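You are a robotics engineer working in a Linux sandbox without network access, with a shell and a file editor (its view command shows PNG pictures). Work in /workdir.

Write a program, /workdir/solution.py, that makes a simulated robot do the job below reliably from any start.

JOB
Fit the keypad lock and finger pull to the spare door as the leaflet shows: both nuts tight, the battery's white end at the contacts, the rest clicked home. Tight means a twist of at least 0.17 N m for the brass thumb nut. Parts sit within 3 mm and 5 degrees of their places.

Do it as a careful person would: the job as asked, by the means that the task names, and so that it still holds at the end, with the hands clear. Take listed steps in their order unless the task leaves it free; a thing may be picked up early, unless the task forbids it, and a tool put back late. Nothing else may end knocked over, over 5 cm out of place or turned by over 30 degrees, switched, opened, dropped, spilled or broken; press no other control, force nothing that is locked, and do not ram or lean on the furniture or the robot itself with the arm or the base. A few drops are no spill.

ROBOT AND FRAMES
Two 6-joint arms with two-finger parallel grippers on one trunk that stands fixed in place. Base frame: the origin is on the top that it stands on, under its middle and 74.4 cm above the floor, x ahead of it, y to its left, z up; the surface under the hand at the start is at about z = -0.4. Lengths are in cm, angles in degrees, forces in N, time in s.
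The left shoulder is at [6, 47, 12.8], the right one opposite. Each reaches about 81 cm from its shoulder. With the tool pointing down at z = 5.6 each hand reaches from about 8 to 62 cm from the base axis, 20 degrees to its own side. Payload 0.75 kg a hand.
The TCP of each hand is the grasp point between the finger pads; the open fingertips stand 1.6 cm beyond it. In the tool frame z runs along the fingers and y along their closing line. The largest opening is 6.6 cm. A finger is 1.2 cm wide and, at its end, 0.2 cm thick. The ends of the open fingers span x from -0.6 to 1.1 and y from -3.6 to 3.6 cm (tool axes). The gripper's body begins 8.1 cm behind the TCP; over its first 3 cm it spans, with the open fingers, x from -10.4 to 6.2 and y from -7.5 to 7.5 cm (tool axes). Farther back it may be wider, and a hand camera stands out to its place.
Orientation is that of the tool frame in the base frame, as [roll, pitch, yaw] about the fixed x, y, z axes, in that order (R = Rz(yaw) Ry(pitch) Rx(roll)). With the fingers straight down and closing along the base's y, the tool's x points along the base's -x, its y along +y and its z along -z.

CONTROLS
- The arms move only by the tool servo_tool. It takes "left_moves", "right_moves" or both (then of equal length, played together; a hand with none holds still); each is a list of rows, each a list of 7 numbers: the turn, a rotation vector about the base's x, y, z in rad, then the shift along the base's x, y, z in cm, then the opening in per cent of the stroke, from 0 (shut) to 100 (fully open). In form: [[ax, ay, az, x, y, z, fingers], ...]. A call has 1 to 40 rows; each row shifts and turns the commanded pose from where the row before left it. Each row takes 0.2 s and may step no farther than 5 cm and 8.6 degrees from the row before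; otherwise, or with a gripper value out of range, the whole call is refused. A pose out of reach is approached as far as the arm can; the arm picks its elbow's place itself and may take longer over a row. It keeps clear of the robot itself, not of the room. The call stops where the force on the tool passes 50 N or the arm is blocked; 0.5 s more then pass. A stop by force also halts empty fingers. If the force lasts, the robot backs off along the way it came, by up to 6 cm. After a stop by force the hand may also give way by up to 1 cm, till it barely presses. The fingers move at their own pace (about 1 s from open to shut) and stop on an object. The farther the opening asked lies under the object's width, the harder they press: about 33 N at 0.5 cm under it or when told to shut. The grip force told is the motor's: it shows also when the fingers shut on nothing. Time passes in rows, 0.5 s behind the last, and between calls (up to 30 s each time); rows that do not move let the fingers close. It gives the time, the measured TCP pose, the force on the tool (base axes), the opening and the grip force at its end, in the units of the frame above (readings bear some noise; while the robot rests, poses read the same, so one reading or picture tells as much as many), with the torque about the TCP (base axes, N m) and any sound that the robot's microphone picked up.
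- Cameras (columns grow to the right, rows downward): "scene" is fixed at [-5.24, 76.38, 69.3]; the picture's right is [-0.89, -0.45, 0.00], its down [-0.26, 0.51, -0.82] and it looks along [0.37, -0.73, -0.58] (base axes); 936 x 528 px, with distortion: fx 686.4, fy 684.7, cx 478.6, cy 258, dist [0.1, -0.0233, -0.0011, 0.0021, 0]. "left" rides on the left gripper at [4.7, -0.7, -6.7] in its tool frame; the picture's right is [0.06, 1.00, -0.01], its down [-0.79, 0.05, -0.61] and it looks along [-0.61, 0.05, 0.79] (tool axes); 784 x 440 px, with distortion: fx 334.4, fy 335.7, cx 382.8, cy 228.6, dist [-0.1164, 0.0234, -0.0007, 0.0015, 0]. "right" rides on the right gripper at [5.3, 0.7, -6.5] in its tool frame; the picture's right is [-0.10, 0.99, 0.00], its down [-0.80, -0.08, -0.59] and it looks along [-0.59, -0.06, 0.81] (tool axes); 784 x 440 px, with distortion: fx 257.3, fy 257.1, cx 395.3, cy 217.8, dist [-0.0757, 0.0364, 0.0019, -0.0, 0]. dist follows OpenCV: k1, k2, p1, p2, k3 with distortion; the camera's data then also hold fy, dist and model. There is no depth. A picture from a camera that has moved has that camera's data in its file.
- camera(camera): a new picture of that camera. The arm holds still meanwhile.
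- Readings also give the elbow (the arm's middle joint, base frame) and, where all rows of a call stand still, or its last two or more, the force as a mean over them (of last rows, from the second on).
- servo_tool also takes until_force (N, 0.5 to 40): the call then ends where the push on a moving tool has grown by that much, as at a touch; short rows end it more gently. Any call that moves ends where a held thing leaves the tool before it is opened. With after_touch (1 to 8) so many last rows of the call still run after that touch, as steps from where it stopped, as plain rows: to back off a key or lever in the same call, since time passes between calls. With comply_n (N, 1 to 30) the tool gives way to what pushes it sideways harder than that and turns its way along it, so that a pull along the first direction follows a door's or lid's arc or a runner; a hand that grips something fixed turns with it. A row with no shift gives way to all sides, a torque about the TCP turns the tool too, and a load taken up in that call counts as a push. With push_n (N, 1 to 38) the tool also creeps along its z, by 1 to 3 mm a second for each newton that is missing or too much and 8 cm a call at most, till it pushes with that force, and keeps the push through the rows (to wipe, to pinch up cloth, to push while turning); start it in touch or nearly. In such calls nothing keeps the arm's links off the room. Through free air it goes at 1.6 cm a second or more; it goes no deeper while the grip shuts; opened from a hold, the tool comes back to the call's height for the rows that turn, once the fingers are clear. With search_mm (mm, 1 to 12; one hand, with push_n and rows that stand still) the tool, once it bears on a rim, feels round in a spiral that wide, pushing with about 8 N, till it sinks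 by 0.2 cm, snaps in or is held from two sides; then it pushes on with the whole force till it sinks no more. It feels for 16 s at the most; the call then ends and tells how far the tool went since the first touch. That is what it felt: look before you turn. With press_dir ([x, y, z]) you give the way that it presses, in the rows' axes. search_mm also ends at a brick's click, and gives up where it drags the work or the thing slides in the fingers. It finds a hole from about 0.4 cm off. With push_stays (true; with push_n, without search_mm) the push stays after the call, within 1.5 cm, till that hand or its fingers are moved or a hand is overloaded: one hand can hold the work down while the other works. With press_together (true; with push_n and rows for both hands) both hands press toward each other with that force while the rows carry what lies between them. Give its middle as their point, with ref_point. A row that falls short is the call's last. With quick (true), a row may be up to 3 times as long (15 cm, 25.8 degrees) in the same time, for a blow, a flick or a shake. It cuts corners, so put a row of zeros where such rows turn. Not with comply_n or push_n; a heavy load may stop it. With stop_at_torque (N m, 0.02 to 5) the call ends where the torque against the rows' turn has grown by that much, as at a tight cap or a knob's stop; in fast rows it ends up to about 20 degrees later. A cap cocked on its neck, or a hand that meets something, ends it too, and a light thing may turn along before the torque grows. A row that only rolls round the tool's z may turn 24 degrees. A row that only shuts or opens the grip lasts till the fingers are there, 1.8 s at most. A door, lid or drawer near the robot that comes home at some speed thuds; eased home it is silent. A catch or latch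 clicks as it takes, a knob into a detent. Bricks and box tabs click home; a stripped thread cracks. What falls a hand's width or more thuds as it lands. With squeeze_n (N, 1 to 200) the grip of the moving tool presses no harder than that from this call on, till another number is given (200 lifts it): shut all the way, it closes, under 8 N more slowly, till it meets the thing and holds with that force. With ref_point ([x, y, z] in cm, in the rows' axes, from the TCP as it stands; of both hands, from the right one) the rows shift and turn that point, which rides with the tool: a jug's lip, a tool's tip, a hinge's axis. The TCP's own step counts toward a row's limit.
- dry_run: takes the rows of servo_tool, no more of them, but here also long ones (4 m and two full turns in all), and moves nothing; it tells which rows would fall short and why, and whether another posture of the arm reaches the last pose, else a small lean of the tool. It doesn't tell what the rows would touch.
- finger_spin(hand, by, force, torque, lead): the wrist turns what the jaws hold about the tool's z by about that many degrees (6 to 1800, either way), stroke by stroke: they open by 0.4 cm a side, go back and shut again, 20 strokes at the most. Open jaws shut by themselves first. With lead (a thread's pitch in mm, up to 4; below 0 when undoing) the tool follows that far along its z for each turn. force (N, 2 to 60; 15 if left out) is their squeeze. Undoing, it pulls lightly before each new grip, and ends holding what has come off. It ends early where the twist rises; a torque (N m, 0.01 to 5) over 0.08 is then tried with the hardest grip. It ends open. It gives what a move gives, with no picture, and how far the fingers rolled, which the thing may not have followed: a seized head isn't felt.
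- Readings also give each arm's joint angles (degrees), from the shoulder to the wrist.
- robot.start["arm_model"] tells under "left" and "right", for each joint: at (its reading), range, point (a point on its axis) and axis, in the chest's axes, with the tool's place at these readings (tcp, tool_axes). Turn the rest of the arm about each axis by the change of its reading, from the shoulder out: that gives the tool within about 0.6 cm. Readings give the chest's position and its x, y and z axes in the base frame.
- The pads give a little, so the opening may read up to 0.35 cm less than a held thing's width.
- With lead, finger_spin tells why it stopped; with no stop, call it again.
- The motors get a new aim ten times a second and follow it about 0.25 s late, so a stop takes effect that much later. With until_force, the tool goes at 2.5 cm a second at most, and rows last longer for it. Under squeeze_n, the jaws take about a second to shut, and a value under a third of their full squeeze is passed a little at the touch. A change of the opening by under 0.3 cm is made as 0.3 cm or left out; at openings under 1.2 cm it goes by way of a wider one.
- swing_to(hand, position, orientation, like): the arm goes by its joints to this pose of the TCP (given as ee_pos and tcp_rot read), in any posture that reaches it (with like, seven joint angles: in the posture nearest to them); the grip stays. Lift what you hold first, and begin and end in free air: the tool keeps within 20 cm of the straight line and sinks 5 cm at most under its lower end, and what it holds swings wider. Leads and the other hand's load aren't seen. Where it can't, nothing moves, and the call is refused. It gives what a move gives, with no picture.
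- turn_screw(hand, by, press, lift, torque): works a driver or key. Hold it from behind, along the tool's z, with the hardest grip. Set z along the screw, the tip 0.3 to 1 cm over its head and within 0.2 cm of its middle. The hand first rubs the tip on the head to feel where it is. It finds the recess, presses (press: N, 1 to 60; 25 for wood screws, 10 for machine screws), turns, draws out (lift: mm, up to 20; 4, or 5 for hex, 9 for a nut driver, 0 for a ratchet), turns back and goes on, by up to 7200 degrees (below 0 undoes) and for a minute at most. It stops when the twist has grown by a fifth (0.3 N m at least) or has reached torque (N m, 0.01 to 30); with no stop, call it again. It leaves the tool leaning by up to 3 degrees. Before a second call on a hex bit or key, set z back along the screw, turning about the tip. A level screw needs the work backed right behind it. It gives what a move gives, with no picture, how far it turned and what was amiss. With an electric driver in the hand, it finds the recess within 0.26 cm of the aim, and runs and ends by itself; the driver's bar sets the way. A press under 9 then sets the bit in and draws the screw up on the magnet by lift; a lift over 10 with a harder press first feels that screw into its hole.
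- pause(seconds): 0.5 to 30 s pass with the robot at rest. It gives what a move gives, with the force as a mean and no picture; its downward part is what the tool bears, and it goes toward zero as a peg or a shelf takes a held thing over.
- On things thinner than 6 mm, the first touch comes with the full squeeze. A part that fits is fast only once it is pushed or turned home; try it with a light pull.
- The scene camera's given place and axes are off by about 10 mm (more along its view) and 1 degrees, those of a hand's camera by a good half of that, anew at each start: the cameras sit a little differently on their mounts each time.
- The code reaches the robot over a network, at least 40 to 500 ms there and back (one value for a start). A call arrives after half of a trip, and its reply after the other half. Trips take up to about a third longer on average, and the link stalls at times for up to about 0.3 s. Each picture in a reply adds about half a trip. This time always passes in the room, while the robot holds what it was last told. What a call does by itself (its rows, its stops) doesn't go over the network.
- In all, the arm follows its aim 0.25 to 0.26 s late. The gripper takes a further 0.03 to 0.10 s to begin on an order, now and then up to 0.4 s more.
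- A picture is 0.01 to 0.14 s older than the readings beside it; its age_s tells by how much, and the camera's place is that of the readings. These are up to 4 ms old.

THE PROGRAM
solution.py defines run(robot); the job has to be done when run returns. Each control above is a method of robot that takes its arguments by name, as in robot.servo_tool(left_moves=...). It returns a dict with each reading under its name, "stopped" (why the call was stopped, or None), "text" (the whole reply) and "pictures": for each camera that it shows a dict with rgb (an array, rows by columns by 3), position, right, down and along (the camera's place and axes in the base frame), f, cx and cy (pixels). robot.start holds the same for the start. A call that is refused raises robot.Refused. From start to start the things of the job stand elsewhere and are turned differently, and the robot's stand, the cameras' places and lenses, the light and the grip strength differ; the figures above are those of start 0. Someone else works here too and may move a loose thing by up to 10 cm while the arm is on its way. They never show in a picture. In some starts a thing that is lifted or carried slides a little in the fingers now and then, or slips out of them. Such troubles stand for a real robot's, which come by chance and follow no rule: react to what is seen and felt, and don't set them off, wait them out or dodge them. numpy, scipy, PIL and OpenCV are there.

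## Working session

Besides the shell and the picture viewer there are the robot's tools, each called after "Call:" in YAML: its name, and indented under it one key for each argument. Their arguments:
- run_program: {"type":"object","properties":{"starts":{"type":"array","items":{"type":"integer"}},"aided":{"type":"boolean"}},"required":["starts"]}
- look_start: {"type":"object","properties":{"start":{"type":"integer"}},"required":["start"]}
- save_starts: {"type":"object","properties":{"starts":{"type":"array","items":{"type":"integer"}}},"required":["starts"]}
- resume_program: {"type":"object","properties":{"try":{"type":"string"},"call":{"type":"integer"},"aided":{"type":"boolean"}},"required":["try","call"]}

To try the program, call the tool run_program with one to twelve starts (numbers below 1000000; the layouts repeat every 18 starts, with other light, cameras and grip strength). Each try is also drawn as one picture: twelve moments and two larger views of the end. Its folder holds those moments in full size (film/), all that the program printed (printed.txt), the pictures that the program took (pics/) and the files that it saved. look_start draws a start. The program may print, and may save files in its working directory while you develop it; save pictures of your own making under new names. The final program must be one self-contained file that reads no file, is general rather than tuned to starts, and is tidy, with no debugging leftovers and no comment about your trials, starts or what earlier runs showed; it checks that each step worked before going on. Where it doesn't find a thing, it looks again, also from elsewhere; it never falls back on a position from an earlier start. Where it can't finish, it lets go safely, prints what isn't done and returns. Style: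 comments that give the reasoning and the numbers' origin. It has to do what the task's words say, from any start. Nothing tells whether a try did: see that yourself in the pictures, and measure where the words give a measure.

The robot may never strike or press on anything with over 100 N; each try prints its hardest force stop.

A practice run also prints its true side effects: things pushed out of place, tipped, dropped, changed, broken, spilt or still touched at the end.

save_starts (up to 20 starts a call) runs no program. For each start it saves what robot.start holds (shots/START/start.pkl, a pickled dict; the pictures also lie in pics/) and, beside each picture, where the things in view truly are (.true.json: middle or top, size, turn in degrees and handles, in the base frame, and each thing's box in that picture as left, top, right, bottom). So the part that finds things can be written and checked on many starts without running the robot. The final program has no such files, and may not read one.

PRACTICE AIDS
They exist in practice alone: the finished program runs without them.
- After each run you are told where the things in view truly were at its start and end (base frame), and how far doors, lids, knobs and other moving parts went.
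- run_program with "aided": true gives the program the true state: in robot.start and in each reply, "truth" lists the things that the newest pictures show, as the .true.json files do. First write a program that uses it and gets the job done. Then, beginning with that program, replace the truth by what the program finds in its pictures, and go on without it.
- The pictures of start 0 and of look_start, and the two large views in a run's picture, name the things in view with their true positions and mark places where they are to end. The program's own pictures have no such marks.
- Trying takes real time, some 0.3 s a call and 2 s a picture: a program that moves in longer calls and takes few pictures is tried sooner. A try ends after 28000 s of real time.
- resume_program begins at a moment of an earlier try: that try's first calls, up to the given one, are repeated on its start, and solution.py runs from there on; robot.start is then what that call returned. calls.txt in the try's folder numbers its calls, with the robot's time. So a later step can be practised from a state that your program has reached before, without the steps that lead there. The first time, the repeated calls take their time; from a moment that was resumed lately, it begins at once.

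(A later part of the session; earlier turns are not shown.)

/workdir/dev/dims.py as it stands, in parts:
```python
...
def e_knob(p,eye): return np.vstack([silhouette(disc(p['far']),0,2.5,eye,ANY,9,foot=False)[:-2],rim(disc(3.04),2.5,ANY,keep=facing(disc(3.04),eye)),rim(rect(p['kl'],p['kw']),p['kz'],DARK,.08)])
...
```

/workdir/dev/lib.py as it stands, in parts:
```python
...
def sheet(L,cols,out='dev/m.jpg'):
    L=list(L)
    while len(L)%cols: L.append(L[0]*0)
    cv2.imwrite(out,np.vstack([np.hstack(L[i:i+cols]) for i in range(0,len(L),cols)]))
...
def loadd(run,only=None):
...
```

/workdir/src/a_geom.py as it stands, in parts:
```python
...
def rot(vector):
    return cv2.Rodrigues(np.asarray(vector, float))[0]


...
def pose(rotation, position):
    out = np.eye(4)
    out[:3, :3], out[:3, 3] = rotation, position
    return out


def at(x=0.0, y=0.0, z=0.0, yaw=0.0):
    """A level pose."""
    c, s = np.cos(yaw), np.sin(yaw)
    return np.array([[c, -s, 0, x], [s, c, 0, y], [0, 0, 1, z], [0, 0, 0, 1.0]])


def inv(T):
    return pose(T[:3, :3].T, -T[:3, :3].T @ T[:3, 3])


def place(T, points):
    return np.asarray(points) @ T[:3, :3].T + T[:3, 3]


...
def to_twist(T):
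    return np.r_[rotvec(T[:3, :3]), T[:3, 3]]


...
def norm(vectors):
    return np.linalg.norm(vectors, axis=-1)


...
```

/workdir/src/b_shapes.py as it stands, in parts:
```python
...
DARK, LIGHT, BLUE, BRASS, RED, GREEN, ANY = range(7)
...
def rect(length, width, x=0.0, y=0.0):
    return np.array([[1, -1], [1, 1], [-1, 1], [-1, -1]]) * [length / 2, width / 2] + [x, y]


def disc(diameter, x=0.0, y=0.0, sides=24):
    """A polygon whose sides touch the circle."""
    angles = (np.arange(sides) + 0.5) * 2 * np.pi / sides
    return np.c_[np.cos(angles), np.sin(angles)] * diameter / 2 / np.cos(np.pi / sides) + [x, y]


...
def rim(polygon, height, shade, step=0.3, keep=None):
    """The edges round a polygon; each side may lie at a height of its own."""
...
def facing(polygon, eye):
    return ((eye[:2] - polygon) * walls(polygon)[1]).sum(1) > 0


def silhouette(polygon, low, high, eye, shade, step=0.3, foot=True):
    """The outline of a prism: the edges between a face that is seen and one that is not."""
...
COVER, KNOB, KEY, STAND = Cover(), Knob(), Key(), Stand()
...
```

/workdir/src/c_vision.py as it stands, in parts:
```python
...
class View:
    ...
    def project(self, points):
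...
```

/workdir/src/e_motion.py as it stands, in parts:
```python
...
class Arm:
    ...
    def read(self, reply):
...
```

```bash
cd /workdir && cat dev/build.py dev/lg.sh dev/ed.py dev/lib.py; ls dev; cat dev/hook*.py 2>/dev/null | head -120
```

```text
import glob,sys,re
s=''.join(open(f).read().rstrip('\n')+'\n\n\n' for f in sorted(glob.glob('/workdir/src/[a-z]_*.py')))
if len(sys.argv)>1 and sys.argv[1]=='final':
    s='\n'.join(l for l in s.split('\n') if not l.endswith('# dev')).rstrip('\n')+'\n'
else:
    for f in sys.argv[1:]: s+=open(f).read()+'\n'
    s+=open('/workdir/dev/hook.py').read()
open('/workdir/solution.py','w').write(s); compile(s,'solution.py','exec')
# lg.sh run from to [maxchars] : compact log between two patterns
sed -n "/$2/,/$3/p" /workdir/runs/$1/log.txt | grep -v "weak\|settle\|dry_run\|at grasp${X:+\\|$X}" | sed 's/ [0-9]*s\]/]/; s/  */ /g; s/\[ /[/g; s/ \]/]/g; s/0\././g; s/servo_tool//; s/; the commanded pose is now the measured one//' | cut -c1-${W:-150} | head -c ${4:-3000}
def sub(f,*pairs):
    f='/workdir/src/'+f; s=open(f).read()
    for a,b in zip(pairs[::2],pairs[1::2]):
        assert s.count(a)==1,(f,s.count(a),a); s=s.replace(a,b)
    open(f,'w').write(s)
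def between(f,a,b,new):
    f='/workdir/src/'+f; s=open(f).read(); assert s.count(a)==1,(f,s.count(a),a); i=s.index(a); j=s.index(b,i+1) if b else len(s)
    open(f,'w').write(s[:i]+new+s[j:])
import glob,pickle,time,sys
for f in sorted(glob.glob('/workdir/src/[a-z]_*.py')): exec(compile(open(f).read(),f,'exec'))
np.set_printoptions(precision=2,suppress=True,linewidth=190)
def rd(d,h): return pose(Rotation.from_euler('xyz',d[h+'_tcp_rot'],degrees=True).as_matrix(),d[h+'_ee_pos'])
def mkview(p,d,h,name=''):
    T=rd(d,h); v=View(h,p,inverse(h,T),d[h+'_gripper_width']); U,_,W=np.linalg.svd(np.array([p['right'],p['down'],p['along']]).T)
    v.stated=inv(T)@pose(U@W,p['position']); v.name=name; v.tool=T; return v
def tru(l):
    o={}
    for t in l: o.setdefault(t['name'].split()[-1],[]).append(at(*t['centre'][:2],t['foot_top_z'][0],(t['yaw']+90)*DEG))
    return o
def load(run):
    log=pickle.load(open(run+'/log.pkl','rb')); fs=sorted(glob.glob(run+'/pics/*.png'))[3:]; out=[]; last=log[0][2]; k=0
    for n,a,d,c in log:
        if 't' in d: last=d
        if n=='camera':
            h=a['camera']; f=fs[k]; k+=1; assert h in f
            if h=='scene': continue
            v=mkview({**d['pictures'][h],'rgb':cv2.imread(f)[:,:,::-1]},last,h,f.split('/')[-1][:-4]); v.truth=tru(d.get('truth',[])); out.append(v)
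    return out
def draw(v,T,rows,im=None,col=(0,255,0)):
    im=v.lens['rgb'][:,:,::-1].copy() if im is None else im
    for p in np.clip(v.project(place(T,rows[:,:3])),-1e4,1e4).round().astype(int): cv2.circle(im,tuple(p.tolist()),0,col,-1)
    return im
def crop(v,T,rows,size=300,txt=''):
    u=v.project(place(T,rows[:,:3])); ok=v.shows(u); w=u[ok] if ok.any() else np.array([[0,0],[783,439]]); c=(w.min(0)+w.max(0))/2; s=-size/((w.max(0)-w.min(0)).max()+24)
    im=cv2.warpAffine(v.lens['rgb'][:,:,::-1].copy(),np.array([[s,0,size/2-s*c[0]],[0,s,size/2-s*c[1]]]),(size,size),flags=2)
    ag=np.zeros(len(u),bool); ag[ok]=v.equations(T,rows,2)[1]
    for p,o,a in zip(u,ok,ag): cv2.circle(im,tuple(np.clip(((p-c)*s+size/2).round(),-1e4,1e4).astype(int).tolist()),1,(0,255,0) if a else (0,0,255) if o else (255,0,255),-1)
    cv2.putText(im,txt,(2,12),0,.45,(0,255,255)); return im
def sheet(L,cols,out='dev/m.jpg'):
    L=list(L)
    while len(L)%cols: L.append(L[0]*0)
    cv2.imwrite(out,np.vstack([np.hstack(L[i:i+cols]) for i in range(0,len(L),cols)]))
SHN={type(s).__name__:s for s in (DOOR,PULL,PLATE,NUT,BATTERY,COVER,KNOB,KEY,STAND)}
def loadd(run,only=None):
    D=pickle.load(open(f'/workdir/runs/{run}/dev.pkl','rb')); out=[]
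    fs=sorted(glob.glob(f'/workdir/runs/{run}/pics/*.png'),key=lambda f:int(f.split('/')[-1].split('_')[0]))[3:]
    for d,f in zip(D['views'],fs):
        if only is not None and d['n'] not in only: continue
        im=cv2.imread(f)
        if im is None: continue
        v=View(d['hand'],{**d['lens'],'rgb':im[:,:,::-1]},d['joints'],d['width'],[(SHN[s],g) for s,g in d['holding']]); v.d=d; v.n=d['n']; v.truth=tru(d['truth']); out.append(v)
        if 'mount' in d: v.blot_fingers(d['mount'])
    return out,D['log']
def LOG(*a): print(*['%.2f'%x if isinstance(x,float) else x for x in a])
def TW(T):
    t=to_twist(T); return f'{t[3:]} r{(t[:3]/DEG).round(1)}'
def TRUTH(*a): return ''
def offline(run):
    A,log=loadd(run); W=World(); import json
    for h in SIDE:
        vs=[v for v in A if v.hand==h]; p=vs[0].lens; st=inv(forward(h,vs[0].joints)[0])@pose(np.column_stack([p['right'],p['down'],p['along']]),p['position'])
        W.mounts[h]=inv(find_mount([v for v in vs if v.width>1.5][:4],st).pose)
        for v in vs: v.blot_fingers(W.mounts[h])
    W.find_door(A[:14]); return W,A
all_left0.png
all_left1.png
all_right0.png
all_right1.png
all_scene0.png
all_scene1.png
build.py
cal.pkl
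dims.py
dims2.py
e1.py
e2.py
e3.py
e4.py
ed.py
hook.py
kin0.py
layouts.py
lg.sh
lib.py
m.jpg
m.png
m1.jpg
m2.jpg
m3.jpg
meas.py
mont.py
ov.py
src_ctx3
t1.py
t10.py
t11.py
t12.py
t13.py
t14.py
t15.py
t16.py
t17.py
t18.py
t19.py
t2.py
t20.py
t21.py
t3.py
t4.py
t5.py
t6.py
t7.py
t8.py
t9.py
x0.py
import pickle as _pk, time as _tm, traceback as _tb
np.set_printoptions(precision=2,suppress=True,linewidth=200)
class _D: n=0; t=0; log=[]; views=[]; truth={}; job=None; states=[]
def LOG(*a):
    open('log.txt','a').write(f'[{_D.n} {_D.t:.0f}s] '+' '.join(('%.2f'%x if isinstance(x,float) else str(x)) for x in a)+'\n')
def VIEW(v):
    v.n=_D.n; _D.views.append(dict(n=_D.n,hand=v.hand,joints=v.joints,width=v.width,holding=[(type(s).__name__,g) for s,g in v.holding],lens={k:x for k,x in v.lens.items() if k!='rgb'},truth=_D.now))
    if _D.job is not None and v.hand in _D.job.world.mounts:
        w=_D.job.world; _D.views[-1].update(camera=w.camera(v),mount=w.mounts[v.hand],present=[(type(s.shape).__name__,s.pose) for s in w.present])
def TRUTH(shape,T):
    l=_D.truth.get(shape.name.split()[-1])
    if not l: return ''
    t=min(l,key=lambda t:norm(np.array(t['centre'][:2])-T[:2,3]))
    return f"truth-est {np.r_[t['centre'][:2],t['foot_top_z'][0]]-T[:3,3]} yaw {wrap((t['yaw']+90)*DEG-yaw_of(T),shape.period or 1e-4)/DEG:.1f} tilt {t['tilt']}"
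def TW(T):
    t=to_twist(T); return f'{t[3:]} r{(t[:3]/DEG).round(1)}'
class _R:
    def __init__(s,r): s._r=r; s.start=r.start; s.Refused=r.Refused; s._k=set(r.start)|{'taken'}
    def __getattr__(s,n):
        def f(**a):
            _D.n+=1; r=getattr(s._r,n)(**a); _D.t=r.get('t',_D.t); _D.now=r.get('truth',[])
            o={}
            for t in _D.now: o.setdefault(t['name'].split()[-1],[]).append(t)
            _D.truth.update(o)
            _D.log.append((_D.n,n,a,{k:v for k,v in r.items() if k not in('pictures',)}))
            x=[l for l in r['text'].split('\n') if l and not l.startswith(('t:','left_','right_','chest ','taken','stops so far')) and 'allow a turn' not in l]
            if x and n!='camera' and 'every row' not in x[0]: LOG('      >',n,{k:v for k,v in a.items() if 'moves' not in k},' | '.join(x)[:400])
            return r
        return f
_run=run
def run(robot):
    try: _run(_R(robot))
    except Exception: LOG(_tb.format_exc()); raise
    finally: LOG('cpu',_tm.process_time()); _pk.dump(dict(log=_D.log,views=_D.views),open('dev.pkl','wb'))
```

```bash
cd /workdir && cat dev/dims.py; cat dev/ov.py; ls runs | tr '\n' ' '; df -h /workdir | tail -1
```

```text
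exec(open('dev/lib.py').read())
def e_key(p,eye): return silhouette(rect(p['L'],p['W']),p['lo'],3.85,eye,RED,.15)
def e_bat(p,eye):
    B=p['band']; E=p['end']; body=rect(E+2.38,p['W'],(E-2.38)/2),p['lo'],1.73
    rows=silhouette(*body,eye,GREEN,.2); rows=rows[rows[:,0]<np.where(rows[:,2]>1.7,.75,1.9)]
    return np.vstack([rows,line([p['wend'],-1.1,1.73],[p['wend'],1.1,1.73],[1,0,0],LIGHT,.2),line([B,-1.2,1.75],[B,1.2,1.75],[1,0,0],GREEN,.2)])
def e_knob(p,eye): return np.vstack([silhouette(disc(p['far']),0,2.5,eye,ANY,9,foot=False)[:-2],rim(disc(3.04),2.5,ANY,keep=facing(disc(3.04),eye)),rim(rect(p['kl'],p['kw']),p['kz'],DARK,.08)])
def e_nut(p,eye): return np.vstack([silhouette(disc(2.45,sides=37),p['lo'],p['hi'],eye,BRASS),rim(disc(p['hole']),1.4,DARK)])
def e_pull(p,eye):
    fl=rect(10.16,p['W']),p['lo'],p['hi']; rows=np.vstack([silhouette(*fl,eye,BLUE),silhouette(rect(p['bl'],p['bw']),0,p['lo'],eye,BLUE),rim(rect(p['rl'],p['rw']),2.,DARK)]); return rows[~hidden(rows[:,:3],eye,[PULL.flange])]
def e_stand(p,eye): return silhouette(rect(4.38,4.38),p['lo'],1.8,eye,BRASS)
def e_cover(p,eye): return np.vstack([rim(rect(p['kl'],p['kw'],p['k0']+p['px']*i,p['py']*j),p['kz'],LIGHT,.7) for i in range(4) for j in (-1,0,1)]+[rim(disc(p['hd'],p['hx']),2.9,ANY),silhouette(rect(17.37,p['W']),p['lo'],2.9,eye,DARK,.4)])
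def e_plate(p,eye):
    t=1.; fr=rect(p['fl'],p['fw'],p['fx']),t,p['fh']; sp=rect(p['s'],p['s'],p['sx']),t,p['sh']
    rows=np.vstack([silhouette(*fr,eye,DARK),silhouette(*sp,eye,BRASS),floor_seen(rect(p['il'],p['iw'],p['fx']),t,p['fh'],eye,LIGHT),rim(rect(p['L'],p['W']),t,ANY,.7)]+[rim(disc(p['hd'],s*6.62,0,12),t,DARK) for s in(-1,1)])
    return rows[~hidden(rows[:,:3],eye,[PLATE.contacts,PLATE.spindle])]
M=dict(Key=(e_key,dict(L=2.35,W=.58,lo=1.75)),Battery=(e_bat,dict(band=.82,end=2.05,wend=2.05,W=2.6,lo=0.02)),Knob=(e_knob,dict(far=3.05,kl=.86,kw=.25,kz=2.5)),Nut=(e_nut,dict(lo=.1,hi=1.4,hole=.66)),
 Pull=(e_pull,dict(W=3.16,lo=1.6,hi=2.,bl=9.3,bw=2.2,rl=8.66,rw=1.8)),Stand=(e_stand,dict(lo=0.)),Cover=(e_cover,dict(kl=1.425,kw=1.224,k0=1.273,px=1.862,py=1.561,kz=3.045,hd=1.38,hx=-3.45,W=5.56,lo=0.)),
 Plate=(e_plate,dict(fl=5.58,fw=3.36,fx=1.83,fh=1.57,s=.69,sx=-3.43,sh=4.38,il=4.98,iw=2.77,L=16.8,W=5.04,hd=.75)))
V=[v for r in sys.argv[1].split(',') for v in loadd(r)[0] if 'mount' in v.d]
for name in sys.argv[2:] or M:
    f,P=M[name]; sh=SHN[name]; items=[]
    for v in V:
        cam=v.d['camera']; dz=[T for s,T in v.d['present'] if s=='Door']
        c=[(inv(v.d['mount'])@g,'held') for s,g in v.holding if s is sh]+[(inv(cam)@T,'door' if T[2,3]>2 else 'bench') for s,T in v.d['present'] if s==name and dz and (abs(T[2,3]-dz[0][2,3])<.15 or T[2,3]<dz[0][2,3]-3 or sh in(KEY,KNOB))]
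        for T,w in c:
            if norm(T[:3,3])<24 and T[2,3]>.8*norm(T[:3,3]) and not(w=='held' and sh is KEY): items.append([v,T,T,w])
    keys=list(P)
    for it in range(5):
        A=[];good=[]
        for I in items:
            v,T0,T,w=I; t=1 if w=='held' else .15
            ft=Fit([(v,np.eye(4),lambda e:f(P,e))],pose(T0[:3,:3]@rot([0,0,to_twist(inv(T0)@T)[2]]),T[:3,3]),[t*DEG,t*DEG,.1 if sh.period else 1e-4,1,1,1 if sh is not KEY else .05],(12,8,6,4,3,2) if it==0 else (3,2)); I[2]=T=ft.pose
            if ft.share<.7 or ft.count<25: continue
            eye=inv(T)[:3,3]; r0=f(P,eye); ok=v.shows(v.project(place(T,r0[:,:3]))); tab=v.equations(T,r0,2.5)[0]
            try: Jp=np.array([((f({**P,k:P[k]+1e-5},eye)-r0)[ok,:3]*tab[:,3:6]).sum(1)/1e-5 for k in keys]).T
            except ValueError: continue
            pr=np.c_[np.diag([1/(t*DEG)]*2+[1,.1,.1,.1 if sh is not KEY else 20]),np.zeros((6,len(keys)+1))]
            A.append(np.linalg.qr(np.vstack([np.c_[tab[:,:6],Jp,tab[:,6]],pr]),mode='r')[6:,6:]); good.append((w,(inv(T0)@T)[2,3],ft.share))
        A=np.vstack(A+[np.c_[np.eye(len(keys))*3,np.zeros(len(keys))]]); d=np.linalg.lstsq(A[:,:-1],A[:,-1],rcond=None)[0]; sd=np.sqrt(np.diag(np.linalg.inv(A[:,:-1].T@A[:,:-1])))
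        for k,x in zip(keys,d): P[k]+=x
    print(name,len(good),'/',len(items),' '.join(f'{k}={P[k]:.3f}({s:.3f})' for k,s in zip(keys,sd)),'share %.2f'%np.mean([g[2] for g in good]),{w:np.array([np.median(z),np.std(z),len(z)]) for w in('held','door','bench') if (z:=[g[1] for g in good if g[0]==w])})
# usage: ov.py run Shape n1 n2 ... : crops with the model's edges (as believed / refitted with -f)
exec(open('dev/lib.py').read())
run,sh=sys.argv[1],SHN[sys.argv[2]]; fit='-f' in sys.argv; raw='-r' in sys.argv; ns=[int(x) for x in sys.argv[3:] if x[0]!='-']
V,_=loadd(run,ns); L=[]
for v in V:
    c=[inv(v.d['mount'])@g for s,g in v.holding if s is sh] or [inv(v.d['camera'])@T for s,T in v.d['present'] if SHN[s] is sh]
    T=min(c,key=lambda T:norm(T[:3,3])); txt=str(v.n)
    if fit:
        f=Fit([(v,np.eye(4),sh.edges)],T,[.02,.02,.05,.4,.4,.2],(12,)+NEAR_REACHES); T=f.pose; txt+=f' {f.count} {f.share:.2f}'
    rows=sh.edges(inv(T)[:3,3]); L.append(crop(v,T,rows,380,txt))
sheet(L,min(4,len(L)))
002_start1 003_start4 004_start4 005_start4 007_start0 007_start1 007_start15 007_start2 007_start6 007_start9 008_start16 008_start2 008_start6 009_start1 009_start15 009_start19 010_start15 010_start4 011_start15 011_start4 011_start7 012_start10 012_start11 012_start12 012_start13 012_start14 012_start17 012_start3 012_start5 012_start7 012_start8 013_start8 014_start4 014_start8 015_start8 016_start4 016_start8 017_start4 017_start8 018_start4 018_start8 019_start4 019_start8 020_start5 020_start8 021_start8 022_start4 022_start8 023_start4 024_start11 024_start4 024_start5 024_start8 /dev/vda        252G  2.5G   79G   3% /
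```

```bash
cd /workdir && cat > dev/k1.py <<'E'
exec(open('dev/lib.py').read())
L=[]
for r in sys.argv[1].split(','):
  for v in loadd(r)[0]:
    if 'mount' not in v.d: continue
    cam=v.d['camera']
    c=[(inv(v.d['mount'])@g,'held') for s,g in v.holding if s is KNOB]+[(inv(cam)@T,'%.1f'%T[2,3]) for s,T in v.d['present'] if s=='Knob']
    for T,w in c:
        if norm(T[:3,3])<20 and T[2,3]>.8*norm(T[:3,3]): L.append((r,v,T,w))
print([(r[-2:],v.n,w,round(norm(T[:3,3]))) for r,v,T,w in L])
def cr(v,T,txt,size=400):
    c=v.project(place(T,[0,0,1.5])); s=-size/(5.0*v.lens['f']/norm(place(T,[0,0,1.5])))
    im=cv2.warpAffine(v.lens['rgb'][:,:,::-1].copy(),np.array([[s,0,size/2-s*c[0]],[0,s,size/2-s*c[1]]]),(size,size),flags=2)
    cv2.putText(im,txt,(2,12),0,.45,(0,255,255)); return im
idx=np.linspace(0,len(L)-1,8).astype(int)
sheet([cr(L[i][1],L[i][2],f'{L[i][0]} {L[i][1].n} {L[i][3]}') for i in idx],4)
E
python dev/k1.py 024_start11,018_start8,020_start8 | head -c 1500
```

```text
[('11', 1331, '-0.3', 17), ('11', 1336, '-0.2', 11), ('11', 1347, '-0.2', 17), ('11', 1351, '-0.2', 11), ('11', 1356, '-0.2', 11), ('11', 1367, '-0.2', 16), ('11', 1371, '-0.2', 11), ('11', 1374, '-0.2', 11), ('11', 1382, 'held', 9), ('11', 1386, 'held', 8), ('11', 1390, 'held', 8), ('11', 1398, 'held', 8), ('11', 1401, 'held', 8), ('11', 1409, 'held', 8), ('11', 1412, 'held', 8), ('11', 1420, 'held', 8), ('11', 1423, 'held', 8), ('11', 1431, 'held', 8), ('11', 1434, 'held', 8), ('11', 1440, 'held', 8), ('11', 1443, 'held', 8), ('11', 1449, 'held', 8), ('11', 1452, 'held', 8), ('11', 1459, 'held', 8), ('11', 1463, 'held', 8), ('11', 1472, 'held', 8), ('11', 1485, '3.8', 19), ('11', 1490, '3.8', 11), ('11', 1498, 'held', 9), ('11', 1504, 'held', 9), ('11', 1509, 'held', 9), ('11', 1513, 'held',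 9), ('11', 1523, '7.0', 17), ('11', 1527, '6.7', 20), ('11', 1578, '6.9', 15), ('11', 1583, '6.8', 13), ('11', 1589, '6.8', 13), ('11', 1592, '6.8', 12), ('11', 1598, '6.8', 13), ('11', 1601, '6.9', 12), ('11', 1609, '6.9', 13), ('11', 1613, '6.9', 13), ('11', 1616, '6.9', 12), ('11', 1623, '6.9', 13), ('11', 1626, '6.8', 12), ('11', 1634, '6.8', 13), ('11', 1637, '6.8', 13), ('11', 1643, '6.8', 13), ('11', 1646, '6.8', 12), ('11', 1652, '6.8', 13), ('11', 1656, '6.8', 12), ('11', 1670, '6.8', 19), ('11', 1685, '6.8', 18), ('t8', 482, '-0.1', 19), ('t8', 487, '-0.1', 12), ('t8', 490, '-0.1', 12), ('t8', 495, '-0.1', 12), ('t8', 504, 'held', 10), ('t8', 508, 'held', 10), ('t8', 516, 'hel
```

View /workdir/dev/m.jpg

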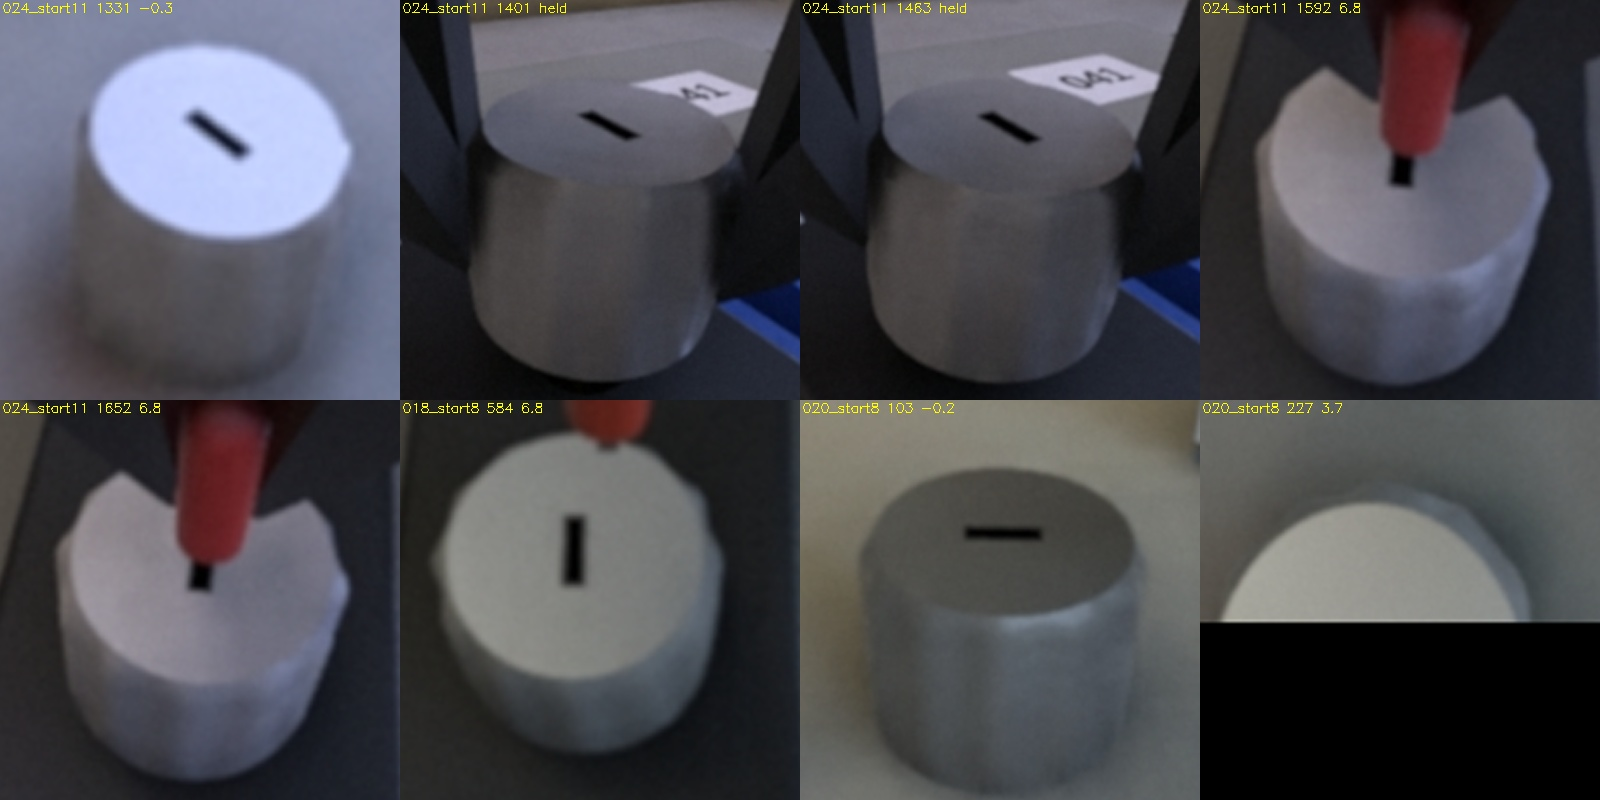

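```bash
cd /workdir && python - <<'E'
s=open('dev/dims.py').read()
i=s.index('def e_knob'); j=s.index('\n',i)
s=s[:i]+'''def e_knob(p,eye):
    band=disc(p['B'],sides=12); sil=silhouette(band,.3,2.2,eye,ANY,.5)
    ft=disc(p['F'])
    return np.vstack([sil[sil[:,5]>.9],rim(disc(p['D']),2.5,ANY),rim(rect(p['kl'],p['kw']),2.5,DARK,.08),rim(ft,0,ANY,keep=facing(ft,eye)&(eye[2]<norm(eye[:2])))])'''+s[j:]
s=s.replace("dict(far=3.05,kl=.86,kw=.25,kz=2.5)","dict(D=3.04,B=3.2,F=3.1,kl=.86,kw=.25)")
s=s.replace("1,1,1 if sh is not KEY else .05]","1,1,1 if sh is not KEY and (sh is not KNOB or w=='held') else .05]").replace(".1 if sh is not KEY else 20]",".1 if sh is not KEY and (sh is not KNOB or w=='held') else 20]")
s=s.replace("pose(T0[:3,:3]@rot([0,0,to_twist(inv(T0)@T)[2]]),T[:3,3])","pose(T0[:3,:3]@rot([0,0,to_twist(inv(T0)@T)[2]]),T[:3,3])@at(z=-(inv(T0)@T)[2,3]*(sh is KNOB and w!='held'))")
s=s.replace("        for T,w in c:\n","""        for T,w in c:
            if sh is KNOB and w!='held':
                z=(cam@T)[2,3]-dz[0][2,3]; T=T@at(z=min((-3.8,0,3.35),key=lambda h:abs(h-z))-z)
""")
open('dev/dims.py','w').write(s)
E
for r in 024_start11 018_start8 020_start8 020_start5 018_start4; do python dev/dims.py $r Knob 2>&1 | tail -1; done
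```

```text
Knob 47 / 55 D=2.945(0.004) B=3.210(0.006) F=3.206(0.007) kl=0.846(0.006) kw=0.228(0.005) share 0.93 {'held': array([-0.01,  0.08, 21.  ]), 'door': array([-0.02,  0.02, 18.  ]), 'bench': array([0.07, 0.04, 8.  ])}
Knob 11 / 17 D=2.960(0.007) B=3.213(0.013) F=3.100(0.333) kl=0.846(0.008) kw=0.224(0.009) share 0.98 {'held': array([0.19, 0.02, 4.  ]), 'door': array([0.02, 0.01, 3.  ]), 'bench': array([-0.05,  0.03,  4.  ])}
Knob 9 / 20 D=2.922(0.007) B=3.162(0.013) F=3.188(0.022) kl=0.834(0.010) kw=0.211(0.010) share 0.97 {'held': array([0.35, 0.  , 1.  ]), 'door': array([-0.02,  0.02,  6.  ]), 'bench': array([0.07, 0.05, 2.  ])}
Knob 3 / 4 D=3.019(0.012) B=3.200(0.019) F=3.100(0.333) kl=0.886(0.016) kw=0.259(0.015) share 0.87 {'bench': array([0.01, 0.08, 3.  ])}
Knob 10 / 18 D=2.943(0.009) B=3.230(0.013) F=3.200(0.013) kl=0.854(0.014) kw=0.230(0.012) share 0.93 {'held': array([0.11, 0.21, 4.  ]), 'door': array([0.02, 0.02, 4.  ]), 'bench': array([-0.02,  0.02,  2.  ])}
```

```bash
cd /workdir && sed -e 's/KNOB/KEY/; s/Knob/Key/; s/\[0,0,1.5\]/[0,0,2.2]/g; s/^print.*//' dev/k1.py > dev/k2.py && python dev/k2.py 024_start11,018_start8,018_start4
```

```text
(no output)
```

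View /workdir/dev/m.jpg

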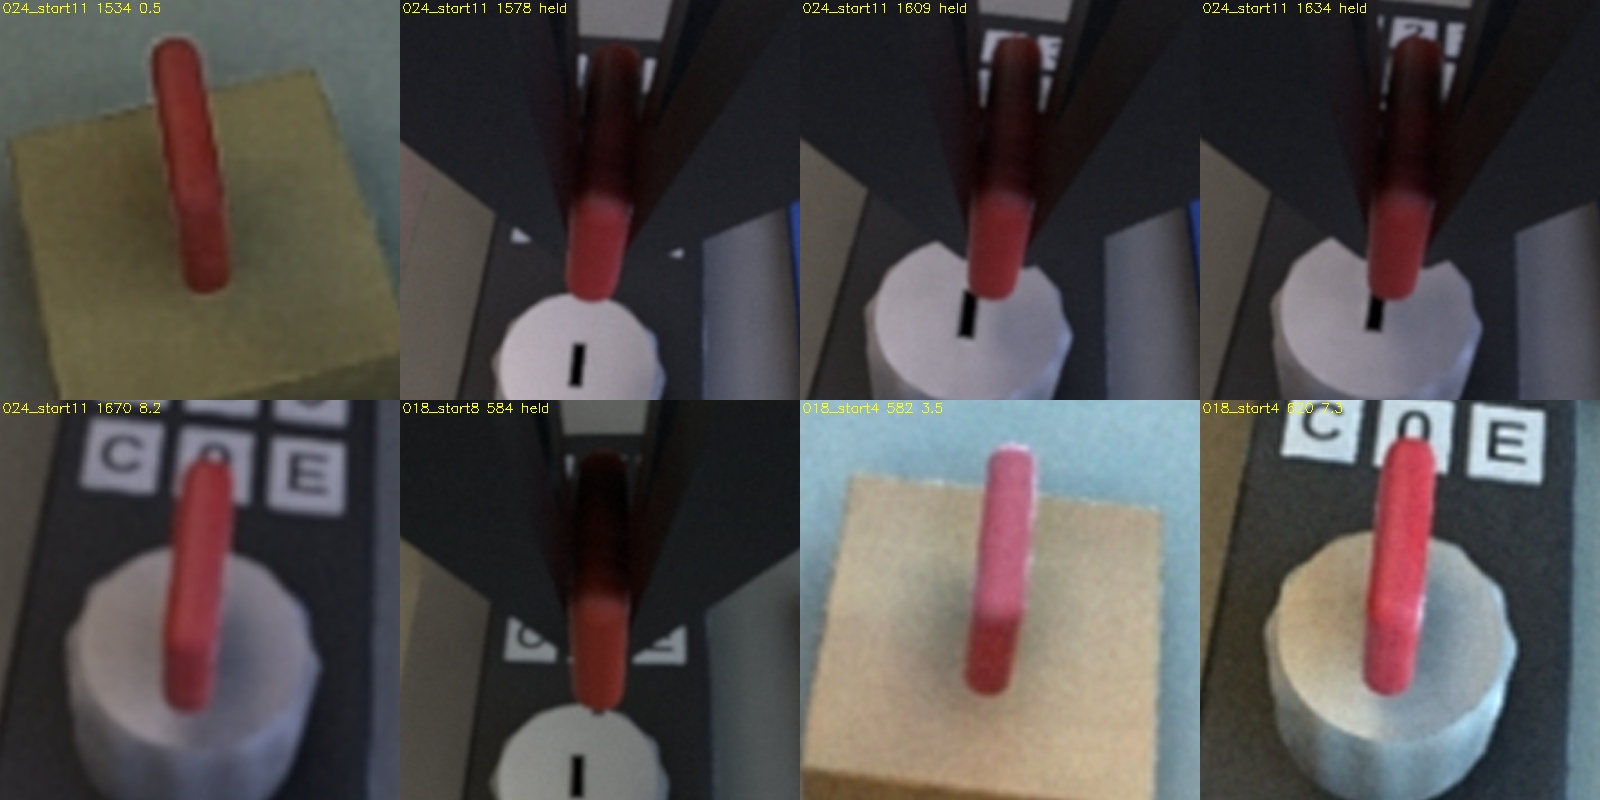

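```bash
cd /workdir && grep "twist\|stroke\|!!" runs/024_start11/log.txt | sed 's/ [0-9]*s\]/]/; s/  */ /g; s/0\././g; s/twist/t/' | awk '{ if ($2=="t") printf "(%s %s)", $3,$4; else print "\n"$0}' | grep -v '^$' | cut -c1-260 | head -c 5000
```

```text
[242] stroke 0 [-.07 -.05 -.11] [ .2 -4.5 .5] 2.39 .06
[277] stroke 8 [ .08 -.1 .14] [ .6 -3.7 .7] 2.43 .08
[312] stroke 16 [ .03 -.02 -.16] [-2.3 1.5 .1] 2.55 .13
[339] stroke 22 [ .06 -.04 .06] [ 1.9 -5.1 3.5] 1.98 -.08
(-.06 85.97)(.09 85.12)(.06 84.15)(.06 82.61)(-.02 82.61)(.08 81.72)(.04 8.52)(.08 78.95)(.06 77.92)(.08 76.72)(.05 75.74)(.08 74.39)(.06 73.46)(-.00 71.79)(.06 7.76)(.09 69.57)(.07 68.33)(.08 67.11)(.07 65.92)(.04 64.91)
[424] !! the thumb nut did not come tight
[441] stroke 0 [-.19 -.08 -.07] [ 3.7 -9.4 -.3] 2.39 .13
[448] stroke 1 [-.29 .33 .15] [-1.6 3.2 -.8] 2.39 -.07
(-.05 4.34)(.07 39.24)(.10 37.91)(.06 36.87)(.09 35.82)(.05 34.66)(.06 33.37)(.08 31.83)(.08 3.64)(.08 29.69)(.07 28.73)(.07 27.13)(.05 26.10)(.10 24.95)(.09 23.72)(.11 22.89)(.07 21.35)(.13 2.75)(.11 19.22)(.12 18.60)
[560] stroke 8 [ .18 -.06 -.04] [-2.1 -.1 -.4] 2.39 .10
[567] stroke 9 [-.1 .14 -.11] [ .9 -2. .8] 2.39 -.00
(-.02 21.47)(.30 21.19)(.37 2.55)(.51 2.46)
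[709] stroke 0 [-.04 -.04 -.19] [-2.5 -.5 -.1] 2.39 .10
[744] stroke 8 [-.44 .33 .43] [ 4.7 -5.9 .7] 2.36 .10
[755] stroke 10 [ .06 -.27 -.05] [ .7 -1.3 2.2] 2.32 -.10
(-.04 21.87)(.09 2.89)(.30 2.24)(.03 19.35)(.09 18.02)(.05 16.95)(.09 15.66)(.06 14.58)(.09 13.23)(.06 12.39)(.11 11.19)(.11 1.03)(.13 8.84)(.14 8.15)(.09 6.91)(.10 5.89)(.10 4.73)(.13 3.96)(.12 2.72)(.12 1.74)
[840] !! the thumb nut did not come tight
[855] stroke 0 [-.08 .04 -.29] [-2.8 1. .3] 2.36 .08
[890] stroke 8 [ .03 -.07 -.05] [ 4.2 -4.8 1.3] 2.43 .05
[910] !! the thumb nut did not come tight
[927] stroke 0 [-.17 .01 -.36] [-2.2 2. -.1] 2.39 .03
[946] stroke 4 [-.1 -.03 -.02] [1.5 .9 .5] 2.47 -.16
(-.03 7.57)(.17 7.27)(.21 69.16)(.18 68.46)(.19 67.76)(.19 66.75)(.20 66.04)(.22 65.05)(.20 64.44)(.22 63.94)(.23 63.22)(.23 62.18)(.23 61.49)(.19 6.93)(.24 6.15)(.30 59.43)(.22 58.62)(.22 58.12)(.26 57.44)(.25 56.78)
[1034] stroke 5 [-.35 -.01 .05] [ .7 -1. -1. ] 2.47 -.18
(-.16 84.67)(.29 84.50)(.30 83.88)(.30 83.27)(.25 82.61)(.28 82.16)(.28 81.58)(.29 8.96)(.27 8.37)(.31 79.86)(.27 79.00)(.26 78.55)(.31 78.09)(.29 77.47)(.28 76.98)(.30 76.56)(.34 76.05)(.24 75.35)(.25 74.85)(.33 74.34)
[1122] stroke 6 [-.47 -.18 .38] [ 3. -.9 .9] 2.43 -.19
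(-.11 84.28)(.30 84.21)(.26 83.60)(.32 83.20)(.26 82.52)(.31 82.00)(.29 81.22)(.29 8.77)(.30 8.37)(.37 79.88)(.21 79.11)(.31 78.98)(.32 78.26)(.33 77.86)(.30 77.37)(.29 76.96)(.35 76.46)(.30 75.67)(.30 75.35)(.29 74.95)
[1210] stroke 7 [-.44 -.37 .41] [ 1.9 -1.7 .1] 2.43 -.20
(-.15 84.17)(.38 84.12)
[1338] !! the fingers did not get round the knob
[1358] !! the fingers did not get round the knob
[1465] !! the knob does not go into its seat
```

```bash
cd /workdir && for r in 024_start11 024_start8 024_start4 024_start5; do grep "above\|  down\|== " runs/$r/log.txt | sed 's/ [0-9]*s\]/]/; s/  */ /g; s/0\././g; s/\[ /[/g; s/ \]/]/g; s/truth.*//; s/tool.*//' | cut -c1-70 | head -24; done | head -c 4500
```

```text
[63] == finger pull
[94] above [. .] [.02 -.03 2.09] r[.4 -. -.3] [.15 1.42 2.47]
[98] down [.04 -.02 .3] r[.1 .2 .2] 
[132] == lock plate
[160] above [. .] [.05 .06 2.67] r[-. .4 -.] [.3 -1.1 1.6]
[164] down [.08 .06 .] r[.1 .1 -.4] 
[179] == thumb nut
[210] above [. .] [.05 -.05 1.54] r[1.9 -2.8 -.1] [-.75 -.62 1.55]
[214] down [.16 .07 .61] r[.2 -1.5 -.1] 
[587] == thumb nut
[647] above [. .] [.01 .05 1.65] r[. .6 -.2] [-1.73 1.25 1.45]
[650] down [.15 -.07 1.14] r[-.4 .4 -.4] 
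[661] above [. .] [.06 .03 1.5] r[.4 -.2 -.1] [-2.49 1.86 .82]
[664] down [.15 -.06 1.15] r[.1 -.4 -.1] 
[671] above [.13 .] [.1 -.07 1.63] r[-.2 -.3 -.1] [.37 -.87 2.28]
[674] down [.25 -.21 1.18] r[-.7 -.9 -.2] 
[682] above [-.13 .] [-.12 -.02 1.66] r[. -. -.] [-1.14 .64 1.65]
[686] down [-.06 -.04 .55] r[-.3 .2 -.1] 
[1222] == battery
[1247] above [. .] [. -.07 1.34] r[-.4 -.7 .3] [.46 -1.34 1.95]
[1251] down [.06 -.12 .4] r[-.8 -1.7 .3] 
[1263] above [. .] [-.01 -.07 1.22] r[-.2 .4 .3] [.29 -1.17 1.87]
[1267] down [.06 -.09 .17] r[-.7 -.6 .3] 
[1282] == keypad cover
[63] == finger pull
[103] == finger pull
[64] == finger pull
[101] above [. .] [-.01 -.11 1.61] r[-.4 .1 .1] [-1.15 -1.96 1.16]
[105] down [.02 -.07 .1] r[-.2 1.5 -.1] 
[63] == finger pull
[125] above [. .] [.01 .09 1.81] r[.2 -.5 .] [-.01 -1.31 2.15]
[129] down [-.06 -.01 .33] r[.2 -.7 .] 
[159] == lock plate
[166] == lock plate
```

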